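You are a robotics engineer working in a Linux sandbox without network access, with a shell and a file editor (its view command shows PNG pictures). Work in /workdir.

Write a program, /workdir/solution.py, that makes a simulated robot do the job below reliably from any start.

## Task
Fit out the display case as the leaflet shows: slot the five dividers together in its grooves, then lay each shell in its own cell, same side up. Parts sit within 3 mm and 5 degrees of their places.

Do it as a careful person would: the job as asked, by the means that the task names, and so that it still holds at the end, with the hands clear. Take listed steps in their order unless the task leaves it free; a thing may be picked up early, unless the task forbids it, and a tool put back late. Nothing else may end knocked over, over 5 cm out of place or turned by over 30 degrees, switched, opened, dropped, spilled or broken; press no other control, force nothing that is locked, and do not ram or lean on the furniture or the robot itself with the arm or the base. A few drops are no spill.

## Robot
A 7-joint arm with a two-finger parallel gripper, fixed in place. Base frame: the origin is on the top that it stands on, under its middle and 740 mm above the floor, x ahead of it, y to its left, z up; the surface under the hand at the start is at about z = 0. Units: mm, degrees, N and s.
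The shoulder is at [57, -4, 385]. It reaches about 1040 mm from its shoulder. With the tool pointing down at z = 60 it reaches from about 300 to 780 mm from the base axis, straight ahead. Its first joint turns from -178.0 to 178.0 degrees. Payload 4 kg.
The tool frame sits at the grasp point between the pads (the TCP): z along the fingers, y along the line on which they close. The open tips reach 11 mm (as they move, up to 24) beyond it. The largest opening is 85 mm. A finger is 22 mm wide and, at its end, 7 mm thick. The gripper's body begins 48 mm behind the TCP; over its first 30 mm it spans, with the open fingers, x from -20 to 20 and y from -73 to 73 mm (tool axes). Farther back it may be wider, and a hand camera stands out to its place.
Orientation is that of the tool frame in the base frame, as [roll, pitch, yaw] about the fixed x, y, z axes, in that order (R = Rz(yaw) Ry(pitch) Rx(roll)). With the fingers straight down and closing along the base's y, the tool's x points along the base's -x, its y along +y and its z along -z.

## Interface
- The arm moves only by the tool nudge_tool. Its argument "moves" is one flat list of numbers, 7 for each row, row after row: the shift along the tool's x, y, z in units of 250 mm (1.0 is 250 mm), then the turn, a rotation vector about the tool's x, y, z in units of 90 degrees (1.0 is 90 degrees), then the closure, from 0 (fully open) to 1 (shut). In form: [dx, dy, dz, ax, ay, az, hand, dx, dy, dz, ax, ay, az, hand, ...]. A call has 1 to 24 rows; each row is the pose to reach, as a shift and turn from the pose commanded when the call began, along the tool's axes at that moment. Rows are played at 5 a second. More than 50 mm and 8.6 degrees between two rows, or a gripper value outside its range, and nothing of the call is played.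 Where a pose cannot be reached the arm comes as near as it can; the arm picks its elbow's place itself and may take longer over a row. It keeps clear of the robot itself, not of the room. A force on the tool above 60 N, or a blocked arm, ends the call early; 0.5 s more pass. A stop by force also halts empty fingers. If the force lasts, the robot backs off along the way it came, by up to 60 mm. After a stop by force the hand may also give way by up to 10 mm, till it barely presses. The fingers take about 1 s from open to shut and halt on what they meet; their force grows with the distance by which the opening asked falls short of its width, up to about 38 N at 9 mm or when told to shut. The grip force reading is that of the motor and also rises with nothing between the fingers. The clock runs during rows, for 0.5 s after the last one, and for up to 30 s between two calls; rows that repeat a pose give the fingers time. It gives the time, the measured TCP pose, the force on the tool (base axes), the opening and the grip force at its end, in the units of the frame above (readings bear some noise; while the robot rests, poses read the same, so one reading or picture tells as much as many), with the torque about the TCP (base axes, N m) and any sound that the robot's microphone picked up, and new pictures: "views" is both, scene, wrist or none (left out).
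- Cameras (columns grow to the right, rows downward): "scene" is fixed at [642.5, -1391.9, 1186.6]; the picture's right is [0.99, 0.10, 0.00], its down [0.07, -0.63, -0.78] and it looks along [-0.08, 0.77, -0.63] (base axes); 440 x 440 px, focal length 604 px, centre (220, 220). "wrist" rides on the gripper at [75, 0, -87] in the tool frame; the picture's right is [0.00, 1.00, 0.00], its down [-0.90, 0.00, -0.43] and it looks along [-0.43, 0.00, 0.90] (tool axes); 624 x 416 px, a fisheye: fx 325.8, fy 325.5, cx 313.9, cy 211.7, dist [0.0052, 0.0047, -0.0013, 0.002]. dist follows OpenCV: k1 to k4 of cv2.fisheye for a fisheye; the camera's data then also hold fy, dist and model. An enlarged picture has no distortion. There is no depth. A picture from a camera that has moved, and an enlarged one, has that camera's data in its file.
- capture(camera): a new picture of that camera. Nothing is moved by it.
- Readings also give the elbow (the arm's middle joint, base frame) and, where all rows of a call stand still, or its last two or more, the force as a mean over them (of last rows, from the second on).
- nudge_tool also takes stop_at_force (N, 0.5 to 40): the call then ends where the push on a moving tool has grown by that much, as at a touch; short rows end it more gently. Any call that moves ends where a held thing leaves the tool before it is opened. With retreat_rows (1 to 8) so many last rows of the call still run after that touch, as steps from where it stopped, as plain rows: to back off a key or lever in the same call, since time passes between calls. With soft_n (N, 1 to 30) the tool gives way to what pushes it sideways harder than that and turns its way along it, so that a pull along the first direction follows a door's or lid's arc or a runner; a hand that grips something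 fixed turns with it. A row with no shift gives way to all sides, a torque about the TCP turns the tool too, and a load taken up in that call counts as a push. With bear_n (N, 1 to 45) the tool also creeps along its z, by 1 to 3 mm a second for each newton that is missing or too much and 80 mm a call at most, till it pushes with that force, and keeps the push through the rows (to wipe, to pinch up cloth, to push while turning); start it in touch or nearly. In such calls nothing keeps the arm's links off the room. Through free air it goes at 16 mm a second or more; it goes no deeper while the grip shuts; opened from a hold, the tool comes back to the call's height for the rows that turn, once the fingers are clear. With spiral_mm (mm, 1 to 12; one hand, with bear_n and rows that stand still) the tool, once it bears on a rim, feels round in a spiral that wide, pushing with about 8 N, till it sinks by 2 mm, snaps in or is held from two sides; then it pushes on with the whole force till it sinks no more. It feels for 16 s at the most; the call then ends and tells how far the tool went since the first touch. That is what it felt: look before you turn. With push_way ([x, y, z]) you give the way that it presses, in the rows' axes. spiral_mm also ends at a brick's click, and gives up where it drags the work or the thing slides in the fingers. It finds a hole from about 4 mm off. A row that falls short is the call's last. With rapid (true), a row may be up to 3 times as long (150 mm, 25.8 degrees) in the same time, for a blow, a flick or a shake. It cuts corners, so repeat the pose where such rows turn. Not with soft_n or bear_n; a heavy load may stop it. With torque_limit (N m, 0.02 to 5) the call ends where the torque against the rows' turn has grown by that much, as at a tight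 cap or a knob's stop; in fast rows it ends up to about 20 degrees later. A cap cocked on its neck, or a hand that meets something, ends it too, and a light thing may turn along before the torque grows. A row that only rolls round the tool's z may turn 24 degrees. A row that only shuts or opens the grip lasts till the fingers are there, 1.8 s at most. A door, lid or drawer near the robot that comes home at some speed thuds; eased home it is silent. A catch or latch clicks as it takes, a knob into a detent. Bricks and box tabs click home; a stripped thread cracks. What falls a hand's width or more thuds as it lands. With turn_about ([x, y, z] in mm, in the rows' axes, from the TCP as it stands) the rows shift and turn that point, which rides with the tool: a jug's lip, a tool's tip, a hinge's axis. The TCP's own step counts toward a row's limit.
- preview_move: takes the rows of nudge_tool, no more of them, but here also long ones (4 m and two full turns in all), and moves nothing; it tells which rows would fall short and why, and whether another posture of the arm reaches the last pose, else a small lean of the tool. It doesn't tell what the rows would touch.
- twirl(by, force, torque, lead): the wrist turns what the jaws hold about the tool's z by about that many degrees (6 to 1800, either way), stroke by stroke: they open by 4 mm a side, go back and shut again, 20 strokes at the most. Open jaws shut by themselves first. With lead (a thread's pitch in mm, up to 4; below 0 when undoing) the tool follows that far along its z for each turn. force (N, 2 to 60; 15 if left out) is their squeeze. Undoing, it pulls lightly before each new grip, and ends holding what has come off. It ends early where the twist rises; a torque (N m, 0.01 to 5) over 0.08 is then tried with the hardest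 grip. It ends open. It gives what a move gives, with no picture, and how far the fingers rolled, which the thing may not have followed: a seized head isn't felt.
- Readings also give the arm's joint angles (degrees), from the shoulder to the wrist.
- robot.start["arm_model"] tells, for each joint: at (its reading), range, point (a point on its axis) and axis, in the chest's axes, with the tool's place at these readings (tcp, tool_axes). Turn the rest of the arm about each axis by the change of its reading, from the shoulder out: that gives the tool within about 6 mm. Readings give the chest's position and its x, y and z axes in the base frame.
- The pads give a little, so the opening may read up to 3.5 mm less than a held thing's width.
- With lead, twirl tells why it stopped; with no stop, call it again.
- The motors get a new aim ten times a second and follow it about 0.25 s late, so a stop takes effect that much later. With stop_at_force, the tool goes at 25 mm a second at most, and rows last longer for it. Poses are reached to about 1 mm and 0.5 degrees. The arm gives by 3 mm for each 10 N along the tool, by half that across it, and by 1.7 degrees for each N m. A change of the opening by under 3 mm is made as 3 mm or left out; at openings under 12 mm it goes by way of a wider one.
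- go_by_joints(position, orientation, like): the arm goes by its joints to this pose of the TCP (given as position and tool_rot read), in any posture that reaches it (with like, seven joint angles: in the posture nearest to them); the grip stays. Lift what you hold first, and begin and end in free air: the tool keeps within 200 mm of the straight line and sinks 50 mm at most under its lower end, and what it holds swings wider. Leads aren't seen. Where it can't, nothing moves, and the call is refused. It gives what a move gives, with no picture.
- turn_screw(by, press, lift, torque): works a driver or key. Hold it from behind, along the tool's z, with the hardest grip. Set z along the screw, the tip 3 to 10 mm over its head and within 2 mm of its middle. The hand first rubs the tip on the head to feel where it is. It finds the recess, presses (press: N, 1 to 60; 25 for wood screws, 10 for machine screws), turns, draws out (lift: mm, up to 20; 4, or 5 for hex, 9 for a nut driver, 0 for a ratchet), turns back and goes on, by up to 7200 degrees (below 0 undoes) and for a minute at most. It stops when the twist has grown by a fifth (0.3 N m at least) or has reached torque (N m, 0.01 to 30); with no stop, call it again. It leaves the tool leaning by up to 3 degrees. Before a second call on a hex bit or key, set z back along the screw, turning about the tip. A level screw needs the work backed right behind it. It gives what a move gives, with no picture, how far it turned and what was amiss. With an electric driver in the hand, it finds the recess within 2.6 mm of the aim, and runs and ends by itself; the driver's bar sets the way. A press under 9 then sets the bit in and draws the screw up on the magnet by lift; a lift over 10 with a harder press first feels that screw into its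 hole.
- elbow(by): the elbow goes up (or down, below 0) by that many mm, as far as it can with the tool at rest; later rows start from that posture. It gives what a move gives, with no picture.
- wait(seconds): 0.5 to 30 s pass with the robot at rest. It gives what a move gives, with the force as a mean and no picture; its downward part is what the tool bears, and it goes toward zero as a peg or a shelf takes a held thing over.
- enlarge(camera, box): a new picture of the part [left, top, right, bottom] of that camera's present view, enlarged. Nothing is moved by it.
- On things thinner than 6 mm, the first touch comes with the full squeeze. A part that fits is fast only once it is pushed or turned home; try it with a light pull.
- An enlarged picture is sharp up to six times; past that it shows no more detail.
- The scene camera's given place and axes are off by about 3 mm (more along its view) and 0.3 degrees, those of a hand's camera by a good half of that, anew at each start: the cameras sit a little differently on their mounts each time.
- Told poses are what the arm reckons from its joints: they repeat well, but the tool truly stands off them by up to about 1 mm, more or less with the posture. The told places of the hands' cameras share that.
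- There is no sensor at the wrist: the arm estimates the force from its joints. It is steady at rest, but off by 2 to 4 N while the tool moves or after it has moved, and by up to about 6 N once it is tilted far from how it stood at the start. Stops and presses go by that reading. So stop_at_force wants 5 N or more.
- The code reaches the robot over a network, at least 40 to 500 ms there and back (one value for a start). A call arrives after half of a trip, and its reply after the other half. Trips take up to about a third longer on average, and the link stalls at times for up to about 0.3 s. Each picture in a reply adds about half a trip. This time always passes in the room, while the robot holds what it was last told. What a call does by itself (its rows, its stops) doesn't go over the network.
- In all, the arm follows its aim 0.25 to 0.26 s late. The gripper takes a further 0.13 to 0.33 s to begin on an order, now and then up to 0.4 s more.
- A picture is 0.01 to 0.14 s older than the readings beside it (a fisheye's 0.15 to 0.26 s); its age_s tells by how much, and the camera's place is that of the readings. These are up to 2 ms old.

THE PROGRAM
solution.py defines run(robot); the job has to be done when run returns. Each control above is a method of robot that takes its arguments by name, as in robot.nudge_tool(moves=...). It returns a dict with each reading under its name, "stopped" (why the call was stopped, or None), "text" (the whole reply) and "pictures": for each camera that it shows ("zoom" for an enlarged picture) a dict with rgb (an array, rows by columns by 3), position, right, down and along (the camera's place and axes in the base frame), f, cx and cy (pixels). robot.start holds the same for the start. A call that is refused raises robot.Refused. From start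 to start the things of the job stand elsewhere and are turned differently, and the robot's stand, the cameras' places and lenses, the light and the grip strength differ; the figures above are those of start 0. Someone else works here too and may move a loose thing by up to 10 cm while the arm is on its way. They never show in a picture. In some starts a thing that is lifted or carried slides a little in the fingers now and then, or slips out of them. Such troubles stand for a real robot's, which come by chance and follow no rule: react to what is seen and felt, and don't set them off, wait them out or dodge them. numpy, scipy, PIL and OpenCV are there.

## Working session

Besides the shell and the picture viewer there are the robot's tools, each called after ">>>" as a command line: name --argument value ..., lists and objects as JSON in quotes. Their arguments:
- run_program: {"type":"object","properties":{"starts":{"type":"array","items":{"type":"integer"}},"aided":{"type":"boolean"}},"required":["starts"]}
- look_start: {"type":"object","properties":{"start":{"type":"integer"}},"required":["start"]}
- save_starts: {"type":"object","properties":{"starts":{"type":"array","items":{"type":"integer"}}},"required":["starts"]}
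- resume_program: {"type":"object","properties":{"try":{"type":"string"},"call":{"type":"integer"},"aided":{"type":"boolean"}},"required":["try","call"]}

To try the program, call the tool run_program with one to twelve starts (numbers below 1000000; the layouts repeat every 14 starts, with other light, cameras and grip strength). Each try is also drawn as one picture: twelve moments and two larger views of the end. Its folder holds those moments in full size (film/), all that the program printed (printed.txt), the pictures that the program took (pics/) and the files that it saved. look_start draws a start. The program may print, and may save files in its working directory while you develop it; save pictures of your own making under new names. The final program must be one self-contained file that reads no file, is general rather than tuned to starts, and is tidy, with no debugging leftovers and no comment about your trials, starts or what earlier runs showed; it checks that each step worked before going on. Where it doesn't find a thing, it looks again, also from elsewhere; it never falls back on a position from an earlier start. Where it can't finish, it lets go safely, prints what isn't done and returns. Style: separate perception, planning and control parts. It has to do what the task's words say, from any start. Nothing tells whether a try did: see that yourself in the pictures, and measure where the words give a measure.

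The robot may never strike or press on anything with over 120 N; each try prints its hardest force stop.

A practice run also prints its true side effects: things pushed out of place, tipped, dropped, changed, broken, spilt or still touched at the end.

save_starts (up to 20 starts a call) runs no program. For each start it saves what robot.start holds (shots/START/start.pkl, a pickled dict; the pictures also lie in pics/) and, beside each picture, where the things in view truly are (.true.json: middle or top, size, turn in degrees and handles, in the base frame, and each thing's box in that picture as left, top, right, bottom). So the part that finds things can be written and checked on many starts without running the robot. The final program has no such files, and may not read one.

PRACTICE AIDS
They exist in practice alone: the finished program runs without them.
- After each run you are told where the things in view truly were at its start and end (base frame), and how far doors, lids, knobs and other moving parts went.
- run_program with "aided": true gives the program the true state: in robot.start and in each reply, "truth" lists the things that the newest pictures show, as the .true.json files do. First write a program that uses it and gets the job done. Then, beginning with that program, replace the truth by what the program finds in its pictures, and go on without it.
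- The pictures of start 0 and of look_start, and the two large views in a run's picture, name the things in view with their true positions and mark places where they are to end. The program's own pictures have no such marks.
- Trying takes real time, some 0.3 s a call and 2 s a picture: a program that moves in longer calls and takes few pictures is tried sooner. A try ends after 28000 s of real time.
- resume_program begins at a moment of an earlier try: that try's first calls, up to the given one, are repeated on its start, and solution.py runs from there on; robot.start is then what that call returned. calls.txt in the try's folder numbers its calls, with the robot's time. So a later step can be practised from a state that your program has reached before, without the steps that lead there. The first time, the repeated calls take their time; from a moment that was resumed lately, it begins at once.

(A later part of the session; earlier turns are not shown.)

```bash
cd /workdir; cat src/50_arm.py src/60_bench.py src/27_stray.py src/26_divider.py
```

```text
# ---------------------------------------------------------------------------------------------
# Control: the arm
# ---------------------------------------------------------------------------------------------

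ROWS_PER_CALL = 24
ROW_TURN = 8.0


class Failure(Exception):
    """A step did not work out."""


def between(start, goal, swing, stride):
    """Poses from `start` to `goal`, a row apart; the hand turns about the vertical by `swing`."""
    rest = Rotation.from_matrix(turn("z", -swing) @ goal.axes @ start.axes.T).as_rotvec(degrees=True)
    shift = goal.at - start.at
    count = max(1, int(np.ceil(max(np.linalg.norm(shift) / stride, np.hypot(swing, np.linalg.norm(rest)) / ROW_TURN))))
    return [Pose(start.at + t * shift,
                 turn("z", t * swing) @ Rotation.from_rotvec(t * rest, degrees=True).as_matrix() @ start.axes)
            for t in np.arange(1, count + 1) / count]


class Arm:
    """Moves the hand through poses and takes pictures. `aim` is the commanded pose, `pose` the measured.

    `cramped` tells that the arm has fallen short of a pose in its present posture.
    """

    def __init__(self, robot):
        self.robot = robot
        self.mount, self.cramped = np.zeros(6), False
        self._read(robot.start)
        self.aim = self.pose
        self.closure = float(np.clip(1.0 - self.opening / FULL_OPENING, 0.0, 1.0))

    def _read(self, reply):
        self.pose = Pose(reply["position"], turn("xyz", reply["tool_rot"]))
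        self.opening = reply["gripper_width"]
        self.force = np.array(reply["wrist_force"], float)
        self.joints = np.array(reply["joint angles"], float)

    @property
    def is_holding(self):
        return self.opening > FULL_OPENING * (1.0 - self.closure) + 2.5

    def _rows(self, poses):
        rows = []
        for pose in poses:
            step = self.aim.inverse() * pose
            rows += [*step.at / 250.0, *Rotation.from_matrix(step.axes).as_rotvec(degrees=True) / 90.0, self.closure]
        return [float(number) for number in rows]

    def follow(self, poses, **options):
        """Plays the poses as rows; False if a touch or the arm's reach ended them early."""
        for first in range(0, len(poses), ROWS_PER_CALL):
            part = poses[first:first + ROWS_PER_CALL]
            reply = self.robot.nudge_tool(moves=self._rows(part), views="none", **options)
            self._read(reply)
            fell_short = "out of reach" in reply["text"]
            if reply["stopped"] or fell_short:
                print('  STOP', (reply['stopped'] or 'REACH')[:110], self.pose.at, part[-1].at.round(1), self.joints)  #D
                self.aim, self.cramped = self.pose, self.cramped or fell_short
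                return False
            self.aim = part[-1]
        return True

    def line(self, goal, stride=45.0, **options):
        return self.follow(between(self.aim, goal, wrap(goal.heading - self.aim.heading), stride), **options)

    def route(self, goals, stride=45.0):
        """Poses through the goals. Wide turns are made upright, the way that keeps the last joint in range."""
        poses, last = [], self.aim
        wrist = self.joints[6] + self.joints[4] * np.cos(np.radians(self.joints[5]))
        for goal in goals:
            wrist -= wrap(bearing(goal.at - FIRST_JOINT_AXIS) - bearing(last.at - FIRST_JOINT_AXIS))
            swing = wrap(goal.heading - last.heading)
            if abs(wrist + swing) > 180.0 and abs(swing) > 20.0:
                swing -= 360.0 * np.sign(wrist + swing)
            if abs(swing) > 100.0:
                first, second = (Pose.hand(last.at + t * (goal.at - last.at), last.heading + t * swing)
                                 for t in (0.2, 0.8))
                poses += between(last, first, 0.2 * swing, stride) + between(first, second, 0.6 * swing, stride)
                poses += between(second, goal, 0.2 * swing, stride)
            else:
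                poses += between(last, goal, swing, stride)
            last, wrist = goal, wrist + swing
        return poses

    def can_reach(self, goals):
        poses = self.route(goals)
        every = int(np.ceil(len(poses) / ROWS_PER_CALL))
        try:
            reply = self.robot.preview_move(moves=self._rows(poses[::-1][::every][::-1]))
        except self.robot.Refused:
            return False
        return "every row is in reach" in reply["text"]

    def travel(self, goals, stride=45.0):
        """Goes through free air by way of the goals and comes to rest."""
        if not self.follow(self.route(goals, stride) + goals[-1:]):
            raise Failure("the arm stopped on its way")
        if np.linalg.norm(self.pose.at - self.aim.at) > 2.0:
            print('  resync', (self.pose.at - self.aim.at).round(1))  #D
            self.aim = self.pose

    def venture(self, goals):
        """Travels into a tight place; False if it didn't get there and has come back the same way."""
        poses = [self.aim] + self.route(goals)
        try:
            self.travel(goals)
        except Failure:
            passed = max(1, np.argmin([np.linalg.norm(pose.at - self.pose.at) for pose in poses]))
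            self.travel(poses[:passed][::-1])
            return False
        return True

    def travel_to_first(self, goals):
        """Goes to the first of the goals that is in reach."""
        for goal in goals:
            if self.can_reach([goal]):
                return self.travel([goal])
        raise Failure("no place to look from is in reach")

    def rise_to(self, height):
        if self.aim.at[2] < height - 1.0:
            self.line(self.aim.raised(height - self.aim.at[2]), 25.0)

    def feel_to(self, goal, force=8.0, stride=8.0):
        """Goes straight to the goal, slowly; False if it met something first."""
        start, way = self.aim.at, goal.at - self.aim.at
        if self.line(goal, stride, stop_at_force=force):
            return True
        on_line = start + way * ((self.pose.at - start) @ way) / max(way @ way, 1e-6)
        if np.linalg.norm(on_line - self.pose.at) < 3.0:
            self.aim = Pose(on_line, goal.axes)
        return False

    def lower_to(self, goal, near, force=8.0, stride=8.0):
        """Feels its way down; True if it ends within `near` of the goal.

        The force estimate wavers, so a stop higher up counts only when the next push gets no further.
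        """
        last_stop = np.inf
        while not (self.feel_to(goal, force, stride) or self.pose.at[2] < goal.at[2] + near):
            if self.pose.at[2] > last_stop - 1.5:
                return False
            last_stop = self.pose.at[2]
        return True

    def touch_down(self, goal, near, gap=1.2):
        """Feels its way down, and stays `gap` above what it touches; True if it ends within `near` of the goal."""
        arrived = self.lower_to(goal, near, stride=4.0)
        if self.pose.at[2] > goal.at[2] + 0.7:
            self.line(self.aim.raised(self.pose.at[2] + gap - self.aim.at[2]))
        return arrived

    def unfold_to(self, goal):
        """Goes to a goal high in free air by the joints, into a posture with the elbow up."""
        like = [bearing(goal.at - FIRST_JOINT_AXIS), 25.0, 0.0, 95.0, 0.0, 60.0, float(last_joint(goal))]
        orientation = Rotation.from_matrix(goal.axes).as_euler("xyz", degrees=True)
        try:
            self._read(self.robot.go_by_joints(position=goal.at.tolist(), orientation=orientation.tolist(), like=like))
        except self.robot.Refused as refusal:
            raise Failure("the arm can't get back above the case") from refusal
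        self.aim = goal if np.linalg.norm(self.pose.at - goal.at) < 2.0 else self.pose
        self.cramped = False

    def raise_elbow(self):
        with suppress(self.robot.Refused):
            self._read(self.robot.elbow(by=150.0))

    def open_to(self, opening):
        self.closure = float(np.clip(1.0 - opening / FULL_OPENING, 0.0, 1.0))
        self.follow([self.aim] * 3)

    def look(self):
        reply = self.robot.capture(camera="wrist")
        return View(reply["pictures"]["wrist"], self.pose, self.opening).remounted(self.mount)

    def look_closer(self, view, point, radius):
        """An enlarged picture of what lies within `radius` of `point` in the present view."""
        middle, half = view.pixels(point), radius / view.footprint(point)
        size = np.array(view.rgb.shape[1::-1])
        box = np.concatenate([np.clip(middle - half, 0, size - 20), np.clip(middle + half, 20, size)])
        reply = self.robot.enlarge(camera="wrist", box=[int(side) for side in box])
        return View(reply["pictures"]["zoom"], self.pose, self.opening).remounted(self.mount)

    def look_from_room(self):
        return View(self.robot.capture(camera="scene")["pictures"]["scene"])



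# ---------------------------------------------------------------------------------------------
# Control: keeping track of the case, the rack and the tray
# ---------------------------------------------------------------------------------------------

CLEAR_HEIGHT = 100.0
HUB_HEIGHT = 150.0
TURNING_HEIGHT = 220.0  # for turning with a divider in the hand
PARKING_HEIGHT = 320.0
OVERVIEW_HEIGHT = 470.0

# Heading against the case, lean and height of the hand.
CALIBRATION_VIEWS = ((90.0, 0.0, 170.0), (180.0, 0.0, 150.0), (-90.0, 0.0, 170.0), (-45.0, 25.0, 130.0))


class Bench:
    """Knows where the big things stand, and looks for them again when a picture disagrees."""

    def __init__(self, arm):
        self.arm = arm
        self.case = self.rack = self.tray = self.leaflet = self.felt = None
        self.racked, self.seated = set(DIVIDERS), set()

    def blocks(self):
        return (fixed_blocks(self.case, self.rack, self.tray)
                + [divider.block(self.rack * divider.slot) for divider in self.racked]
                + [divider.block(self.case * divider.seat) for divider in self.seated])

    def obstacles(self):
        return np.vstack([block.top for block in self.blocks()])

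    def survey(self):
        self.arm.rise_to(360.0)
        self.arm.open_to(FULL_OPENING)
        for _ in range(4):
            try:
                self._find_case_anywhere()
                self.overview(may_reverse=True)
                return self._calibrate()
            except Failure as failure:
                print(f"survey: {failure}")
                self.arm.rise_to(360.0)
        raise Failure("the case can't be made out")

    def _find_case_anywhere(self):
        """Looks with the scene camera, then with the hand camera all round the arm's front."""
        score, case = find_fixture(self.arm.look_from_room(), CASE, [300.0, 0.0], 650.0)
        for azimuth in (0.0, 45.0, 90.0, -45.0, -90.0):
            if score > 0.5:
                break
            middle = FIRST_JOINT_AXIS + 450.0 * direction(azimuth)
            self.arm.travel([camera_over(middle, OVERVIEW_HEIGHT + 50.0, azimuth + 180.0, 10.0)])
            score, case = find_fixture(self.arm.look(), CASE, middle, 350.0)
        if score <= 0.5:
            raise Failure("the case is nowhere to be seen")
        self.case = case

    def overview(self, may_reverse=False):
        """Finds everything anew from high above the case."""
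        arm = self.arm
        arm.rise_to(CLEAR_HEIGHT)
        set_back = -40.0 if arm.opening > 70.0 else -100.0
        for aside in (0.0, -70.0, 70.0):
            hand = camera_over(self.case.world([aside, set_back, 0.0]), OVERVIEW_HEIGHT, self.case.yaw - 90.0)
            if not arm.can_reach([hand]):
                self.park()
            arm.travel([hand])
            view = arm.look()
            score, case = find_fixture(view, CASE, self.case.at, 160.0)
            case, support = fit_edges(view, case if may_reverse else self._facing_as_case(case), case_edges, 4.0)
            if score > 0.3 and support > ENOUGH_SUPPORT:
                break
            print('overview failed', score, support)  #D
        else:
            raise Failure("the case can't be made out from above")
        self.case = case
        _, colours, valid = view.plan(case, (300.0, 300.0), 6.0)
        self.felt = felt_tones(tones(colours), valid)
        self.rack, self.tray = (self._facing_as_case(find_fixture(view, fixture, case.world([u, 0.0, 0.0]), 200.0)[1])
                                for fixture, u in ((RACK, -330.0), (TRAY, 330.0)))
        self.refit_rack(view)
        self.leaflet = find_leaflet(view, case, self.felt)
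        print('overview', round(score, 2), round(support, 2), *[(*p.at[:2].round().tolist(), round(p.yaw, 1)) for p in (self.case, self.rack, self.tray, case.inverse() * self.leaflet)])  #D

    def _facing_as_case(self, frame):
        return Pose.flat(*frame.at[:2], self.case.yaw + wrap(frame.yaw - self.case.yaw, 180.0))

    def _calibrate(self):
        """Finds the hand camera's mount from four views of the case."""
        views = []
        for heading, lean, height in CALIBRATION_VIEWS:
            self.arm.travel([Pose.hand(self.case.at + height * UP, self.case.yaw + heading, lean)])
            views.append(self.arm.look())
        mount, case, support = fit_mount(views, self.case)
        if support < 0.75:
            raise Failure("the views of the case disagree")
        self.arm.mount, self.case = mount, case

    def refit_case(self, view, doubt, held=False):
        """Brings the case's frame up to date; False if the case is not about where it was."""
        case, support = fit_edges(view, self.case, case_edges, doubt, held)
        print('   case', (self.case.inverse() * case).at[:2].round(2), round(wrap(case.yaw - self.case.yaw), 2), round(support, 2))  #D
        if support > ENOUGH_SUPPORT:
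            self.case = case
        return support > ENOUGH_SUPPORT

    def refit_rack(self, view):
        """The same for the rack, whose rim is often partly hidden."""
        rack, support = fit_edges(view, self.rack, rack_edges, 4.0)
        print('   rack', (self.rack.inverse() * rack).at[:2].round(2), round(wrap(rack.yaw - self.rack.yaw), 2), round(support, 2))  #D
        if support > ENOUGH_SUPPORT:
            self.rack = rack
        return support > 0.5 * ENOUGH_SUPPORT

    def look_down_at(self, point, height, lean=10.0):
        self.arm.rise_to(CLEAR_HEIGHT - 25.0)
        self.arm.travel_to_first(viewpoints(point, height, self.case, lean))
        return self.arm.look()

    def find_stray(self, divider, near):
        """The frame of a divider that lies about `near`, or else about the rack, the case or the table before it."""
        self.overview()
        for centre in (near, self.rack.at, self.case.at, self.case.world(REGRIP_PLACE.at)):
            wide = self._map_wood(centre, 400.0, Pose([*centre[:2], STRAY_LEVEL]), (300.0, 300.0))
            bar = find_bar(wide, divider.length, 150.0)
            print('   bar', centre.round(), bar and (bar.at.round(), round(bar.yaw)))  #D
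            if bar is None:
                continue
            eyes = bar.shifted(sidestep(bar, 0.0)).world([[0.0, side, 0.0] for side in (-90.0, 0.0, 90.0)])
            maps = [self._map_wood(eye, 300.0, bar, (divider.length / 2 + 50.0, 60.0)) for eye in eyes]
            frame = fit_stray(maps, divider)
            if frame is not None:
                return frame
        raise Failure("it is nowhere to be seen")

    def _map_wood(self, point, height, plane, half_size):
        view = self.look_down_at(point, height, CAMERA_PITCH)
        return WoodMap(view, plane, half_size, self.felt, self.leaflet, self.blocks())

    def go_to_hub(self, heading, height=HUB_HEIGHT):
        """Brings the hand upright above the case's front half, with the elbow up."""
        self.arm.rise_to(height - (HUB_HEIGHT - CLEAR_HEIGHT))
        hub = Pose.hand(self.case.world([0.0, -60.0, height]), heading)
        if self.arm.cramped or not self.arm.can_reach([hub]):
            self.park()
        self.arm.travel([hub])
        self.arm.raise_elbow()

    def park(self):
        """Brings the hand high above the case and the arm into its plainest posture."""
        self.arm.rise_to(PARKING_HEIGHT)
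        self.arm.unfold_to(Pose.hand(self.case.world([0.0, -40.0, PARKING_HEIGHT]), self.case.yaw - 90.0))
        print('   parked', self.arm.joints)  #D

    def set_down_load(self):
        """Sets down on the table whatever is still held."""
        arm = self.arm
        if arm.is_holding and self.case is not None:
            arm.rise_to(CLEAR_HEIGHT + 10.0)
            alongside = arm.aim.swung(wrap(self.case.yaw - arm.aim.heading, 180.0), arm.aim.at)
            low = Pose(self.case.world(REGRIP_PLACE.at), alongside.axes)
            arm.follow(arm.route([low.raised(arm.aim.at[2] - low.at[2])]))
            arm.touch_down(arm.aim.raised(low.at[2] - arm.aim.at[2]), 0.0, 0.0)
            arm.open_to(arm.opening + 16.0)


# ---------------------------------------------------------------------------------------------
# Perception: a divider that has fallen or been moved
# ---------------------------------------------------------------------------------------------

STRAY_LEVEL = 15.0
OVEREXPOSED = 248.0
FELT_SPREAD = (0.09, 0.12, 0.9)
MOUNTING_PLATE = Block(Pose([0.0, 0.0, PLATE_TOP]), (*2 * PLATE_CORNER, 21.0), False)


def pale_wood(picture, reddest):
    """From 1 where the tones, against the felt's, are those of a divider to -1 where they are not."""
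    red, blue, light = np.moveaxis(picture, -1, 0)
    margins = [0.15 * (light - 0.75) - blue - 0.055, reddest - red, red - 0.08, light + 0.4]
    wood = np.clip(np.min(margins, axis=0) / 0.04, -1.0, 1.0).astype(np.float32)
    return cv2.morphologyEx(wood, cv2.MORPH_OPEN, np.ones((3, 3)))


def glare(picture, burnt):
    """Where the tones, against the felt's, show something narrow so bright that its colour is washed out."""
    red, blue, light = np.moveaxis(picture, -1, 0)
    bright = (light > 0.65) & (blue < 0.11) & ((red > 0.06) | burnt)
    return cv2.morphologyEx(bright.astype(np.uint8), cv2.MORPH_TOPHAT, np.ones((33, 33))) > 0


def bare_felt(view, felt):
    """Points where the view shows the felt, a little away from other things and from the table's wooden border."""
    points, colours, valid = view.plan(Pose([*view.camera.at[:2], 0.0]), (700.0, 700.0), 4.0)
    is_felt = valid & np.all(np.abs(tones(colours) - felt) < FELT_SPREAD, axis=-1)
    return points[cv2.erode(is_felt.astype(np.uint8), np.ones((5, 5))) > 0]


class WoodMap:
    """A view redrawn on a level plane in millimetre steps: 1 for pale wood, -1 for none, 0 where it can't tell."""

    def __init__(self, view, plane, half_size, felt, leaflet, known):
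        self.plane, self.eye, self.middle = plane, plane.local(view.camera.at), np.round(half_size)
        points, colours, valid = view.plan(plane, half_size, 1.0)
        self.values = np.zeros(valid.shape, np.float32)
        picture, burnt = tones(colours) - felt, colours[..., 1] > OVEREXPOSED
        pale, dark = ([block.corners for block in known if block.pale == kind] for kind in (True, False))
        on_dark = self._cover([MOUNTING_PLATE.corners, *dark])
        wood = pale_wood(picture, np.where(on_dark, 0.37, 0.48))
        wood = np.where(on_dark | burnt, wood.clip(0.0), wood)
        wood[glare(picture, burnt) & ~self._cover([MOUNTING_PLATE.corners, np.vstack(dark)])] = 1.0
        on_table = self._cover([np.vstack([bare_felt(view, felt), *pale, *dark])])
        valid &= on_table & ~self._cover(pale) & (leaflet.local(points)[..., 1] < -22.0)
        self.values[valid] = wood[valid]
        self.running_sum = np.cumsum(self.values, axis=0)

    def _cover(self, bodies):
        covered = np.zeros(self.values.shape, np.uint8)
        for corners in bodies:
            cv2.fillConvexPoly(covered, self.outline(corners).round().astype(np.int32), 1)
        return cv2.dilate(covered, np.ones((5, 5))) > 0

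    def places(self, points):
        """Columns and rows at which these points show."""
        rays = self.plane.local(points) - self.eye
        return (self.eye[:2] - rays[:, :2] * self.eye[2] / rays[:, 2:] + self.middle).astype(np.float32)

    def outline(self, corners):
        return cv2.convexHull(self.places(corners))[:, 0]

    def total(self, block):
        """Sum of the values within the block's outline."""
        corners = self.outline(block.corners)
        sides = np.roll(corners, -1, axis=0) - corners
        points = corners[:, None] + sides[:, None] * np.arange(0.005, 1.0, 0.01, dtype=np.float32)[:, None]
        sums = cv2.remap(self.running_sum, points[..., 0], points[..., 1] - 0.5, cv2.INTER_LINEAR,
                         borderMode=cv2.BORDER_REPLICATE)
        return float(-sums.mean(axis=1) @ sides[:, 0])


def find_bar(wood, length, span):
    """The level frame of the best bar of unexplained wood within `span` of the map's middle; None if there is none."""
    half = np.array([span + length / 2, span + DIVIDER_HEIGHT]).astype(int)
    best, frame = 1.2 * length, None
    for yaw in np.arange(-90.0, 90.0, 1.5):
        spin = turn("z", yaw)[:2, :2]
        turned = cv2.warpAffine(wood.values, np.column_stack([spin, wood.middle - spin @ half]),
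                                tuple(map(int, 2 * half + 1)), flags=cv2.INTER_LINEAR | cv2.WARP_INVERSE_MAP)
        for width in (7, 21):
            sums = cv2.matchTemplate(turned, np.ones((width, int(length) | 1), np.float32), cv2.TM_CCORR)
            _, total, _, place = cv2.minMaxLoc(sums)
            if total > best:
                at = spin @ (place - np.array(sums.shape[::-1]) // 2)
                best, frame = total, wood.plane * Pose.flat(*at, yaw)
    return frame


def fit_stray(maps, divider):
    """The divider's frame, in any posture, from maps that lie along it; None if they don't show it."""
    def frame_at(values):
        return maps[0].plane * Pose(values[:3], turn("ZYX", values[3:])) * MIDDLE.inverse()

    def misfit(values):
        block, askew = divider.block(frame_at(values)), np.sin(np.radians(2.0 * values[5])) ** 2
        return 3.0 * divider.length * askew - sum(wood.total(block) for wood in maps)

    bounds = [(-30, 30), (-16, 16), (1.0 - STRAY_LEVEL, 55.0 - STRAY_LEVEL), (-5, 5), (-18, 18), (-120, 120)]
    result = differential_evolution(misfit, bounds, tol=1e-3, seed=0, polish=False)
    frame = frame_at(result.x)
    print('   stray', result.x.round(1), [round(wood.total(divider.block(frame)) / divider.length, 1) for wood in maps], result.nfev)  #D
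    if sorted(wood.total(divider.block(frame)) for wood in maps)[-2] < 2.5 * divider.length:
        return None
    if is_upright(frame):
        return frame
    shifted = [side * Pose([shift, 0.0, 0.0]) for side in (frame, rolled(frame, 180.0)) for shift in range(-24, 25)]
    print('   notches', np.reshape([notch_evidence(maps, divider, each) for each in shifted], (2, -1)).max(1).round(), np.argmax([notch_evidence(maps, divider, each) for each in shifted]) % 49 - 24)  #D
    return max(shifted, key=lambda each: notch_evidence(maps, divider, each))


def notch_evidence(maps, divider, frame):
    """How much less wood the maps show at the notches of a flat divider than next to them."""
    def wood_at(points):
        patches = [Block(frame * Pose(point + 4.0 * UP), (4.0, 0.0, 8.0)) for point in points]
        return sum(wood.total(patch) for wood, patch in product(maps, patches))

    beside = np.array([7.0, 0.0, 0.0])
    return (wood_at(divider.notches + beside) + wood_at(divider.notches - beside)) / 2 - wood_at(divider.notches)


# ---------------------------------------------------------------------------------------------
# Perception: dividers (frame: origin in the middle of the top face, x along it)
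# ---------------------------------------------------------------------------------------------

def divider_sides(length, eye, contrast):
    """Outlines of a standing divider as a camera at `eye` (its own frame) sees them."""
    rows, half = [], length / 2 - 2.0
    for sign in (-1, 1):
        side = sign * DIVIDER_THICKNESS / 2
        z = 0.0 if sign * (eye[1] - side) < 0 else -DIVIDER_HEIGHT
        rows.append(edge((-half, side, z), (half, side, z), (0, sign), contrast, 4.0))
    return np.vstack(rows)


def fit_divider(view, divider, length, doubt, contrast=LEAVING_LIGHT_WOOD):
    """Refines a divider's frame sideways and in yaw; gives the frame and its support."""
    values = np.zeros(2)
    for reach in [r for r in (12.0, 4.0) if r <= 3.0 * doubt] + [1.5, 1.0]:
        frame = divider * Pose.flat(0, *values)
        trace = Trace(view, frame, divider_sides(length, frame.local(view.camera.at), contrast), reach)
        values = solve(lambda v: trace.misfit(divider * Pose.flat(0, *v)), [doubt, doubt / 2], values)
    divider = divider * Pose.flat(0, *values)
    return divider, trace.support(divider) * min(1.0, len(trace.sought) / 20)


def end_offset(view, divider, length, reach):
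    """How far along itself the divider lies from its frame, by its -x end; None if that is not clearly seen.

    Up to the end, the divider's line looks like what lies beside it; from there on it looks like the divider.
    """
    step, probe = 0.1, 30
    offsets = np.arange(-reach, reach + 6.0, step)
    x, y = np.meshgrid(offsets - length / 2, [-1.0, 0.0, 1.0, -4.5, 4.5])
    points = divider.world(np.dstack([x, y, np.zeros_like(x)]))
    colours = view.sample(points)
    on_line = colours[:3].mean(0)
    beside = on_line.clip(colours[3:].min(0), colours[3:].max(0))
    wood = np.median(on_line[offsets > reach], axis=0)
    unlike_wood, unlike_beside = (np.linalg.norm(on_line - other, axis=-1) for other in (wood, beside))
    votes = np.clip((unlike_wood - unlike_beside) / 70.0, -1.0, 1.0) * view.sees(points[1])
    end = np.cumsum(votes).argmax() + 1
    clarity = min(votes[:end][-probe:].sum(), -votes[end:][:probe].sum()) / probe
    return float(offsets[end] - step / 2) if clarity > 0.65 else None
```

```bash
cd /workdir; cat src/80_shells.py src/90_run.py src/28_shell.py; cat src/11_blocks.py
```

```text
# ---------------------------------------------------------------------------------------------
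# Control: shells
# ---------------------------------------------------------------------------------------------

SEARCH_HEIGHT, SEARCH_SPAN = 330.0, 160.0
INSPECTION_HEIGHT = 190.0
SHELL_LIFT, SHELL_CLEARANCE, NUDGE_LIFT = 45.0, 26.0, 4.0
SQUEEZE = 9.0

# Errors (shift, turn) that pass right after a shell is laid, and in a later check.
AIMED, PASSABLE = (1.5, 2.2), (2.2, 3.5)


class ShellLayer:
    """Lays the shells in their cells.

    `laid` holds those last seen or let go there, `loose` the frames of the others.
    `yaws` keeps track of how each is turned, since one that looks the same from several sides doesn't show it.
    """

    def __init__(self, bench):
        self.bench, self.arm = bench, bench.arm
        self.laid, self.loose, self.yaws = set(), {}, {}
        self.carried = 0

    def lay_all(self):
        """Goes over all shells until a round finds each in its place; gives those that are not."""
        self._start_afresh()
        for tolerance in (AIMED, PASSABLE, PASSABLE, PASSABLE):
            before = self.carried
            astray = [shell for shell in SHELLS if not self._lay(shell, tolerance)]
            if self.carried == before:
                break
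        return astray

    def _lay(self, shell, tolerance):
        """Looks at the shell and moves it until it lies in its place."""
        let_go = None
        for tries_left in range(5, -1, -1):
            try:
                frame, goal = self._locate(shell), self._goal(shell)
                shift, twist = np.linalg.norm(frame.at - goal.at), abs(wrap(frame.yaw - goal.yaw))
                if shift < 30: print('SHELL', shell.name, (goal.inverse() * frame).at[:2].round(1), round(wrap(frame.yaw - goal.yaw), 1))  #D
                limit = tolerance if tries_left > 1 else PASSABLE
                if shift < limit[0] and twist < limit[1]:
                    return True
                if tries_left == 0 or self._cell_is_taken(shell):
                    return False
                if let_go and shift < 6.0 and twist < 20.0:
                    let_go = self._nudge(shell, frame, ShellGrip(frame.inverse() * let_go.hand, let_go.width))
                else:
                    let_go = self._move(shell, frame)
            except Failure as failure:
                print(f"{shell.name}: {failure}")
                let_go = None
                self._start_afresh()
        return False

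    def _start_afresh(self):
        try:
            self.bench.set_down_load()
            self.bench.go_to_hub(self.bench.case.yaw - 90.0)
            self.arm.open_to(FULL_OPENING)
            self.bench.overview()
        except Failure as failure:
            print(f"looking again: {failure}")

    def _goal(self, shell):
        return self.bench.case * shell.cell

    def _in_cell(self, shell, point):
        return np.abs(self._goal(shell).local(point)[:2]).max() < CELL_PITCH / 2

    def _note(self, shell, frame):
        """Records where a shell lies; None if that is not known."""
        self.laid.discard(shell)
        self.loose.pop(shell, None)
        if frame is not None and self._in_cell(shell, frame.at):
            self.laid.add(shell)
        elif frame is not None:
            self.loose[shell] = frame

    def _note_let_go(self, shell, frame):
        self.yaws[shell] = frame.yaw
        self._note(shell, Pose.flat(*frame.at[:2], frame.yaw, shell.level))

    def _cell_is_taken(self, shell):
        return any(self._inspect(other, frame.at) for other, frame in list(self.loose.items())
                   if other is not shell and self._in_cell(shell, frame.at))

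    def _obstacles(self, shell):
        others = [frame.world(other.outline[0]) for other, frame in self.loose.items() if other is not shell]
        return np.vstack([self.bench.obstacles(), *others])

    def _inspect(self, shell, point):
        """The shell's exact frame if it lies at `point`, else None. In the case, the view also gives the case's."""
        bench = self.bench
        view = bench.look_down_at(point, INSPECTION_HEIGHT)
        if np.all(np.abs(bench.case.local(point)[:2]) < CASE_INSIDE) and not bench.refit_case(view, 1.5):
            raise Failure("the case is not where it was")
        frame = fit_shell(self.arm.look_closer(view, point, 36.0), shell, bench.felt, point)
        if frame is not None:
            known = self.yaws.get(shell, bench.case.yaw)
            self.yaws[shell] = known + wrap(frame.yaw - known, shell.period)
            frame = Pose.flat(*frame.at[:2], self.yaws[shell], shell.level)
        self._note(shell, frame)
        return frame

    def _locate(self, shell):
        """Looks where the shell was, then round there, then over the tray, the case and the table before them."""
        bench = self.bench
        last = self._goal(shell) if shell in self.laid else self.loose.get(shell)
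        if last is not None:
            frame = self._inspect(shell, last.at)
            if frame is not None:
                return frame
            bench.overview()
        places = [bench.tray.at, bench.case.at] + [bench.case.world([u, -200.0, 0.0]) for u in (250.0, 50.0)]
        avoid = bench.obstacles()
        for centre in ([last.at] if last else []) + places:
            view = bench.look_down_at(centre, SEARCH_HEIGHT)
            for _ in range(2):
                score, rough = self._search(view, centre, shell, avoid)
                frame = self._inspect(shell, rough.at) if score > 0.25 else None
                if frame is not None:
                    return frame
                avoid = np.vstack([avoid, rough.world(0.5 * shell.outline[0])])
        raise Failure("it is nowhere to be seen")

    def _search(self, view, centre, shell, avoid):
        """The best match of the shell in a wide view. Other shells that show clearly are noted on the way."""
        found = find_shells(view, self.bench.felt, centre, SEARCH_SPAN, self.bench.leaflet, avoid)
        print('  search', centre.round(), *[f'{s.name.split()[1]} {v[0]:.2f}' for s, v in found.items()])  #D
        for other, (score, frame) in found.items():
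            if other is not shell and other not in self.laid and score > (0.5 if other in self.loose else 0.36):
                self._note(other, frame)
        return found[shell]

    def _choose_grip(self, shell, frame, goal):
        self.arm.raise_elbow()
        for grip in islice(shell_grips(shell, frame, goal, self.bench.leaflet, self._obstacles(shell)), 30):
            pick, place = frame * grip.hand, goal * grip.hand
            above = pick.raised(SHELL_LIFT)
            if self.arm.can_reach([above, pick, above, place.raised(SHELL_LIFT), place]):
                print('   grip', shell.name, round(grip.hand.heading), round(np.degrees(np.arcsin(grip.hand.axes[2, 0]))), round(grip.width, 1))  #D
                return grip
        return None

    def _move(self, shell, frame):
        """Brings the shell into its cell, or else to a place from where that can be done."""
        grip = self._choose_grip(shell, frame, self._goal(shell))
        if grip:
            return self._carry(shell, frame, grip)
        for place in islice(relay_places(frame, self.bench.tray, self.loose.values()), 6):
            grip = self._choose_grip(shell, frame, place)
            if grip:
                print('   RELAY', place.at.round())  #D
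                self._pick(shell, frame, grip)
                self._put_aside(shell, place, grip)
                return None
        raise Failure("no grip is in reach")

    def _carry(self, shell, frame, grip):
        """Brings the shell into its cell; gives the grip as it stood in the room on letting go."""
        arm, bench = self.arm, self.bench
        self._pick(shell, frame, grip)
        try:
            arm.travel([arm.aim.raised(SHELL_LIFT)], 12.0)
            for _ in range(3):
                arm.travel([(self._goal(shell) * grip.hand).raised(SHELL_LIFT)])
                if bench.refit_case(arm.look(), 1.5):
                    hand = self._goal(shell) * grip.hand
                    arm.travel([hand.raised(SHELL_CLEARANCE)])
                    return self._set_down(shell, hand, grip)
                bench.overview()
            raise Failure("the case keeps moving")
        except Failure:
            self._put_aside(shell, frame, grip)
            raise

    def _nudge(self, shell, frame, grip):
        """Takes the shell just as it was let go, so that it doesn't turn in the jaws, and moves it by its error."""
        self._pick(shell, frame, grip)
        hand = self._goal(shell) * grip.hand
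        self.arm.travel([self.arm.aim.raised(NUDGE_LIFT), hand.raised(NUDGE_LIFT)], 4.0)
        return self._set_down(shell, hand, grip)

    def _pick(self, shell, frame, grip):
        arm, hand = self.arm, frame * grip.hand
        arm.open_to(room_to_open(hand, grip.width, self._obstacles(shell)) or grip.width + 2.0)
        arm.travel([hand.raised(SHELL_LIFT), hand.raised(SHELL_CLEARANCE)])
        if not arm.lower_to(hand, 3.0):
            self._note(shell, None)
            raise Failure("the fingers met something on their way down")
        arm.open_to(grip.width - SQUEEZE)
        self.carried += 1
        print('   gripped', round(arm.opening - grip.width, 1), arm.force, (arm.pose.at - hand.at).round(1), arm.joints)  #D
        if not arm.is_holding:
            raise Failure("the fingers missed it")

    def _set_down(self, shell, hand, grip):
        arm = self.arm
        arm.lower_to(hand.raised(-0.5), 2.0, 6.0)
        print('   placed', round(arm.opening - grip.width, 1), arm.force, (arm.pose.at - hand.at).round(1), arm.joints)  #D
        if not arm.is_holding:
            raise Failure("it has slipped out of the fingers")
        if arm.pose.at[2] > hand.at[2] + 10.0:
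            raise Failure("it met something on its way down")
        let_go = ShellGrip(Pose([*arm.pose.at[:2], hand.at[2]], hand.axes), grip.width)
        self._note_let_go(shell, hand * grip.hand.inverse())
        arm.open_to(min(room_to_open(hand, grip.width, self._obstacles(shell)) or grip.width + 2.0, grip.width + 7.0))
        arm.travel([hand.raised(SHELL_LIFT)], 12.0)
        return let_go

    def _put_aside(self, shell, frame, grip):
        """Lays a held shell down at `frame`; one that has fallen is to be sought below the hand."""
        arm, hand = self.arm, frame * grip.hand
        if arm.is_holding:
            arm.rise_to(hand.at[2] + SHELL_LIFT)
            arm.travel([hand.raised(SHELL_LIFT), hand.raised(SHELL_CLEARANCE)])
            self._set_down(shell, hand, grip)
        else:
            self._note_let_go(shell, arm.pose * grip.hand.inverse())


# ---------------------------------------------------------------------------------------------
# The job
# ---------------------------------------------------------------------------------------------

def fit_out(bench, undone):
    """Does the job, striking each finished part from the list `undone`."""
    bench.survey()
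    for divider in DIVIDERS:
        if not DividerFitter(bench, divider).fit():
            return
        undone.remove(divider.name)
    if not press_crossings(bench):
        undone.append("pressing the dividers flush")
    astray = ShellLayer(bench).lay_all()
    for shell in set(SHELLS) - set(astray):
        undone.remove(shell.name)


def run(robot):
    bench = Bench(Arm(robot))
    undone = [part.name for part in DIVIDERS + SHELLS]
    try:
        fit_out(bench, undone)
    except (Failure, robot.Refused) as failure:
        print(f"giving up: {failure}")
    finally:
        with suppress(robot.Refused):
            bench.set_down_load()
            bench.arm.rise_to(PARKING_HEIGHT)
    print("not done: " + ", ".join(undone) if undone else "done")


# ---------------------------------------------------------------------------------------------
# Perception: shells
# ---------------------------------------------------------------------------------------------

SHELL_RADIUS = 25.0
FAINT_EDGE = 0.08
FAINT_DETAIL = 0.08
EXPOSURES = (-0.4, 0.0, 0.3, 0.6)
SHELL_TONE_SPREAD = np.array([0.16, 0.18, 0.45], np.float32)


def shell_cues(colours, shell, felt, pitch):
    """Per pixel: the direction of its edge, as a doubled angle, and its likeness to the shell."""
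    smooth = cv2.GaussianBlur(np.sqrt(colours + 4.0), (0, 0), 0.8)
    along_v, along_u = np.gradient(smooth, axis=(0, 1))
    uu, vv, uv = (along_u ** 2).sum(-1), (along_v ** 2).sum(-1), (along_u * along_v).sum(-1)
    edges = np.dstack([uu - vv, 2 * uv]) / (uu + vv + FAINT_EDGE)[..., None]
    detail = np.abs(smooth - cv2.GaussianBlur(smooth, (0, 0), 1.8 / pitch)).mean(-1)
    plain = np.clip(1.5 - cv2.GaussianBlur(detail, (0, 0), 1.5 / pitch) / FAINT_DETAIL, 0.0, 1.0)
    picture, looks = tones(colours), [exposed(felt + shell.tones, gain) for gain in EXPOSURES]
    own = np.max([likeness(picture, look, SHELL_TONE_SPREAD) for look in looks], axis=0)
    tray = likeness(picture, felt + TRAY_BASE, SHELL_TONE_SPREAD)
    return edges, own * (1.0 - plain * tray ** 0.25)


def shell_patterns(shell, yaw, pitch):
    """Weights that average the cues over the outline and over the inside of a shell at this turn."""
    half = round(SHELL_RADIUS / pitch)
    points, normals = ((part @ turn("z", yaw).T)[:, :2] for part in shell.outline)
    edges = np.zeros((2 * half + 1, 2 * half + 1, 2), np.float32)
    columns, rows = np.round(points / pitch + half).astype(int).T
    np.add.at(edges, (rows, columns), np.column_stack([normals ** 2 @ [1, -1], 2 * normals.prod(axis=1)]))
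    core = np.round((points - 1.5 * normals) / pitch + half).astype(np.int32)
    inside = cv2.fillPoly(np.zeros(edges.shape[:2], np.float32), [core], 1.0)
    return edges / len(points), inside / inside.sum()


def match_shell(view, shell, felt, centre, span, yaw_step, pitch):
    """Places within `span` of `centre`, how well the shell matches at each (1 at best), and at what turn."""
    points, colours, valid = view.plan(Pose([*centre[:2], shell.level]), [span + SHELL_RADIUS] * 2, pitch)
    edges, colour = shell_cues(colours, shell, felt, pitch)
    cues = (edges * valid[..., None]).astype(np.float32), (colour * valid).astype(np.float32)
    yaws, scores = np.arange(0.0, shell.period, yaw_step), []
    for yaw in yaws:
        outline, inside = (cv2.matchTemplate(cue, pattern, cv2.TM_CCORR)
                           for cue, pattern in zip(cues, shell_patterns(shell, yaw, pitch)))
        scores.append((0.2 + 0.8 * outline) * inside)
    half = round(SHELL_RADIUS / pitch)
    return points[half:-half, half:-half], np.max(scores, axis=0), yaws[np.argmax(scores, axis=0)]


def best_match(points, scores, yaws):
    best = np.unravel_index(scores.argmax(), scores.shape)
    return float(scores[best]), Pose(points[best], turn("z", yaws[best]))


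def find_shells(view, felt, centre, span, leaflet, avoid):
    """Score and rough frame of each shell: the clearest first, none on another, on the leaflet or near `avoid`."""
    matches = {shell: match_shell(view, shell, felt, centre, span, 9.0, 1.0) for shell in SHELLS}
    places = matches[SHELLS[0]][0]
    free = (leaflet.local(places)[..., 1] < 0.0) & (cKDTree(avoid[:, :2]).query(places[..., :2])[0] > 8.0)
    found = {}
    while matches:
        bests = {shell: best_match(points, scores * free, yaws) for shell, (points, scores, yaws) in matches.items()}
        shell = max(bests, key=lambda each: bests[each][0])
        found[shell] = bests[shell]
        free &= np.linalg.norm((places - found[shell][1].at)[..., :2], axis=-1) > 17.0
        del matches[shell]
    return found


def fit_shell(view, shell, felt, centre):
    """The shell's frame from an enlarged picture; None if it doesn't lie there as in the leaflet."""
    score, frame = best_match(*match_shell(view, shell, felt, centre, 9.0, 3.0, 0.4))
    points, normals = shell.outline
    samples = np.hstack([points, normals, np.tile([*ANY_CHANGE_OF_TONE, 0.3], (len(points), 1))])
    values = np.zeros(3)
    for reach in (1.2, 0.8, 0.8):
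        trace = Trace(view, frame * Pose.flat(*values), samples, reach)
        values = solve(lambda v: trace.misfit(frame * Pose.flat(*v)), [1.0, 1.0, 15.0], values)
    frame = frame * Pose.flat(*values)
    print('   fit', shell.name, frame.at[:2].round(1), round(frame.yaw, 1), round(score, 2), round(trace.support(frame, 2.0), 2))  #D
    return frame if score > 0.25 and trace.support(frame, 2.0) > 0.68 else None
# ---------------------------------------------------------------------------------------------
# The dividers, and the things on the table as blocks
# ---------------------------------------------------------------------------------------------

@dataclass(frozen=True)
class Block:
    """A box whose frame lies in the middle of its top, with x along it. `pale` blocks are of the dividers' wood."""
    frame: Pose
    size: tuple
    pale: bool = True

    @property
    def corners(self):
        return self.frame.world(np.array(list(product((-0.5, 0.5), (-0.5, 0.5), (-1.0, 0.0)))) * self.size)

    @property
    def top(self):
        """Points along both edges and the middle of the top."""
        lines = [segment(*np.array([[-0.5, y, 0.0], [0.5, y, 0.0]]) * self.size) for y in (-0.5, 0.0, 0.5)]
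        return self.frame.world(np.vstack(lines))


@dataclass(frozen=True)
class Divider:
    """A divider's slot in the rack and its seat in the case. Its own frame is that of its block."""
    name: str
    length: float
    slot: Pose
    seat: Pose

    def block(self, frame):
        return Block(frame, (self.length, DIVIDER_THICKNESS, DIVIDER_HEIGHT))

    @property
    def notches(self):
        """Middles of the notches: a long divider has them in its upper half, a short one in its lower."""
        steps, depth = ((-1.0, 0.0, 1.0), 0.25) if self.length == LONG else ((-0.5, 0.5), 0.75)
        return np.array([[step * CELL_PITCH, 0.0, -depth * DIVIDER_HEIGHT] for step in steps])

    @property
    def hover(self):
        """Height above the seat at which it just clears the walls, and the long dividers if it is short."""
        return (CASE_RIM if self.length == LONG else DIVIDER_TOP) - FLOOR + 3.0


MIDDLE = Pose([0.0, 0.0, -DIVIDER_HEIGHT / 2])
END_FOR_END = Pose.flat(0.0, 0.0, 180.0)


def rolled(frame, angle):
    """A divider's frame after it has rolled about its centre line."""
    return frame * MIDDLE * Pose(np.zeros(3), turn("x", angle)) * MIDDLE.inverse()


def is_upright(frame):
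    return abs(frame.axes[2, 1]) < np.sqrt(0.5)


def standing(u, v, yaw=0.0):
    return Pose.flat(u, v, yaw, DIVIDER_TOP)


DIVIDERS = (
    Divider("back long divider", LONG, standing(0.0, 40.0), standing(0.0, CELL_PITCH / 2)),
    Divider("front long divider", LONG, standing(0.0, -40.0), standing(0.0, -CELL_PITCH / 2)),
    Divider("left short divider", SHORT, standing(0.0, 80.0), standing(-CELL_PITCH, 0.0, 90.0)),
    Divider("middle short divider", SHORT, standing(0.0, 0.0), standing(0.0, 0.0, 90.0)),
    Divider("right short divider", SHORT, standing(0.0, -80.0), standing(CELL_PITCH, 0.0, 90.0)))


def walls(frame, outside, width, top, pale):
    """Four blocks that bound a rectangle with the half sizes `outside`."""
    sides = ((0.0, *outside), (180.0, *outside), (90.0, *outside[::-1]), (-90.0, *outside[::-1]))
    return [Block(frame * Pose.flat(0.0, 0.0, yaw) * Pose([0.0, out - width / 2, top]), (2 * half, width, top), pale)
            for yaw, half, out in sides]


def fixed_blocks(case, rack, tray):
    """The case with its panel and knob, the rack's clips and the two rims."""
    half, face, top = FRONT_PANEL
    back = -CASE_OUTSIDE[1]
    blocks = walls(case, CASE_OUTSIDE, CASE_OUTSIDE[0] - CASE_INSIDE[0], CASE_RIM, False)
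    blocks += [Block(case * Pose([0.0, (face + back) / 2, top]), (2 * half, back - face, top), False),
               Block(case * Pose.flat(0.0, face - 11.0, 90.0, 28.0), (22.0, 14.0, 14.0))]
    blocks += [Block(rack * Pose([i * CLIP_PLACE[0], slot + j * CLIP_PLACE[1], FLOOR + CLIP_SIZE[2]]), CLIP_SIZE)
               for (slot, _), i, j in product(RACK_SLOTS, (-1, 1), (-1, 1))]
    for frame, size in ((rack, RACK_SIZE), (tray, TRAY_SIZE)):
        blocks += walls(frame, np.divide(size, 2), RIM_WIDTH, RIM_TOP, True)
    return blocks
```

```bash
cd /workdir; cp -r src dev/src_039; cat dev/drep.sh dev/drop.py dev/build.py dev/harness.py; ls runs | tail -14
```

```text
#!/bin/bash
for s in ${@:2}; do echo "== $s"; grep -E "DROP|STRAY|divider: |stray |notches|panel|side gr|done|DOWN|seated|Error" /workdir/runs/$(printf %03d $1)_start$s/out.txt | sed -E 's/^\[([0-9]+) [0-9]+s\] +/\1 /; s/ +/ /g; s/\[ /[/g; s/(DOWN [^ ]+).*/\1/; s/(gripped [^ ]+).*/\1/; s/(seated [^ ]+).*/\1/; s/(back|front|left|middle|right) (long|short) divider/\1/; s/\] [0-9]+$/]/' | awk '{k=$0; sub(/^[0-9]+ /,"",k); gsub(/[-0-9.\[\], ]/,"",k); c[k]++; printf "%s | ", $0}' | cut -c1-${W:-1500}; echo; done

import zlib
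SEED = 1
_rng = None; _armed = [None]; _done = set()
_insert0 = DividerFitter._insert
def _insert1(self):
    if self.divider not in _done:
        _done.add(self.divider); _armed[0] = _rng.random()
    return _insert0(self)
DividerFitter._insert = _insert1
_follow0 = Arm.follow
def _follow1(self, poses, **o):
    if _armed[0] is not None:
        r = int(_armed[0] * (len(poses) - 1)); _armed[0] = None
        if r > 18: _follow0(self, poses[:r - 10]); poses = poses[r - 10:]; r = 10
        part = (poses + [poses[-1]] * 4)[:r + 4]; rows = np.array(self._rows(part)).reshape(-1, 7); rows[r:, 6] = 0.8
        self.robot.nudge_tool(moves=rows.ravel().tolist(), views="none"); self.aim = part[-1]
        _follow0(self, [self.aim] * 3); print('DROP row', r, 'of', len(poses), self.pose.at)
        return False
    return _follow0(self, poses, **o)
Arm.follow = _follow1
_find0 = Bench.find_stray
def _find1(self, divider, near):
    f = _find0(self, divider, near)
    for n, k, r in self.arm.robot.log[::-1]:
        if n == 'capture' and 'truth' in r:
            t = min((t for t in r['truth'] if 'divider' in t['name']), key=lambda t: np.linalg.norm(t['centre'] - (f * MIDDLE).at))
            print('TRUE', t['centre'], t['yaw'], t['tilt'], t['foot_top_z']); break
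    return f
Bench.find_stray = _find1
def _run(robot):
    global _rng
    _rng = np.random.default_rng(SEED + zlib.crc32(robot.start['pictures']['scene']['rgb'].tobytes()))
    bench = Bench(Arm(robot)); bench.survey()
    for d in DIVIDERS:
        if not DividerFitter(bench, d).fit(): return print('not done', d.name)
    print('done', press_crossings(bench)); bench.arm.rise_to(300)
import glob,sys
src=''.join(open(f).read() for f in sorted(glob.glob('/workdir/src/[0-9]*.py')))
open('/workdir/dev/prog.py','w').write(src)
if len(sys.argv)>1:
    if sys.argv[1]=='clean': src=''.join(l for l in src.splitlines(True) if not l.rstrip().endswith('#D'))
    extra=''.join(open(f'/workdir/dev/{a}.py').read() for a in sys.argv[1:] if a!='clean')
    open('/workdir/solution.py','w').write(src.rstrip('\n')+'\n'+extra)


import pickle, sys, traceback
_run = run
class _Rec:
    def __init__(s, robot):
        s._r = robot; s.start = robot.start; s.Refused = robot.Refused; s.log = [('start', {}, robot.start)]; s.t = 0
    def __getattr__(s, name):
        f = getattr(s._r, name)
        def g(**k):
            try: r = f(**k)
            except s.Refused as e:
                s.log.append((name, k, str(e))); raise
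            s.log.append((name, k, r)); s.t = r.get('time_s', s.t); return r
        return g
class _Out:
    def __init__(s, rec): s.f = open('out.txt', 'w'); s.rec = rec; s.new = True
    def write(s, t):
        if s.new: s.f.write(f'[{len(s.rec.log)-1} {s.rec.t:.0f}s] ')
        s.f.write(t); s.new = t.endswith('\n'); s.f.flush()
    def flush(s): pass
def run(robot):
    rec = _Rec(robot); old = sys.stdout; sys.stdout = _Out(rec); np.set_printoptions(suppress=True, linewidth=200)
    try: _run(rec)
    except Exception: print(traceback.format_exc())
    finally:
        sys.stdout = old; pickle.dump(rec.log, open('log.pkl', 'wb'))
    print(''.join(open('out.txt').readlines()[-2:])[-300:])
038_start570
038_start571
039_start572
039_start573
039_start574
039_start575
039_start576
039_start577
039_start578
039_start579
039_start580
039_start581
039_start582
039_start583
```

```bash
cd /workdir/dev; W=170 ./drep.sh 39 573 580 581 | head -120
```

```text
== 573
31 DROP row 4 of 9 [343. 326.5 120.7] | 31 back: the arm stopped on its way | 50 stray [-10.7 1.7 12.8 0.1 -4.2 -1.8] [9.6, 6.0, 11.0] | 50 STRAY [374.9 301.8 27.8] -4.4 

== 580
31 DROP row 2 of 10 [258.9 298.1 120.9] | 31 back: the arm stopped on its way | 50 stray [0.9 -0.5 9.1 0.1 -5. 91.2] [16.0, 21.4, 20.5] | 50 notches [85. 382.] | 50 STRAY

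== 581
31 DROP row 2 of 9 [314. 303.5 121.8] | 31 back: the arm stopped on its way | 50 stray [4.1 -1.2 19.2 -0.4 -7. 3.4] [6.7, 6.7, 10.2] | 50 STRAY [214.5 323.8 34.2] 2.6 [0.
```

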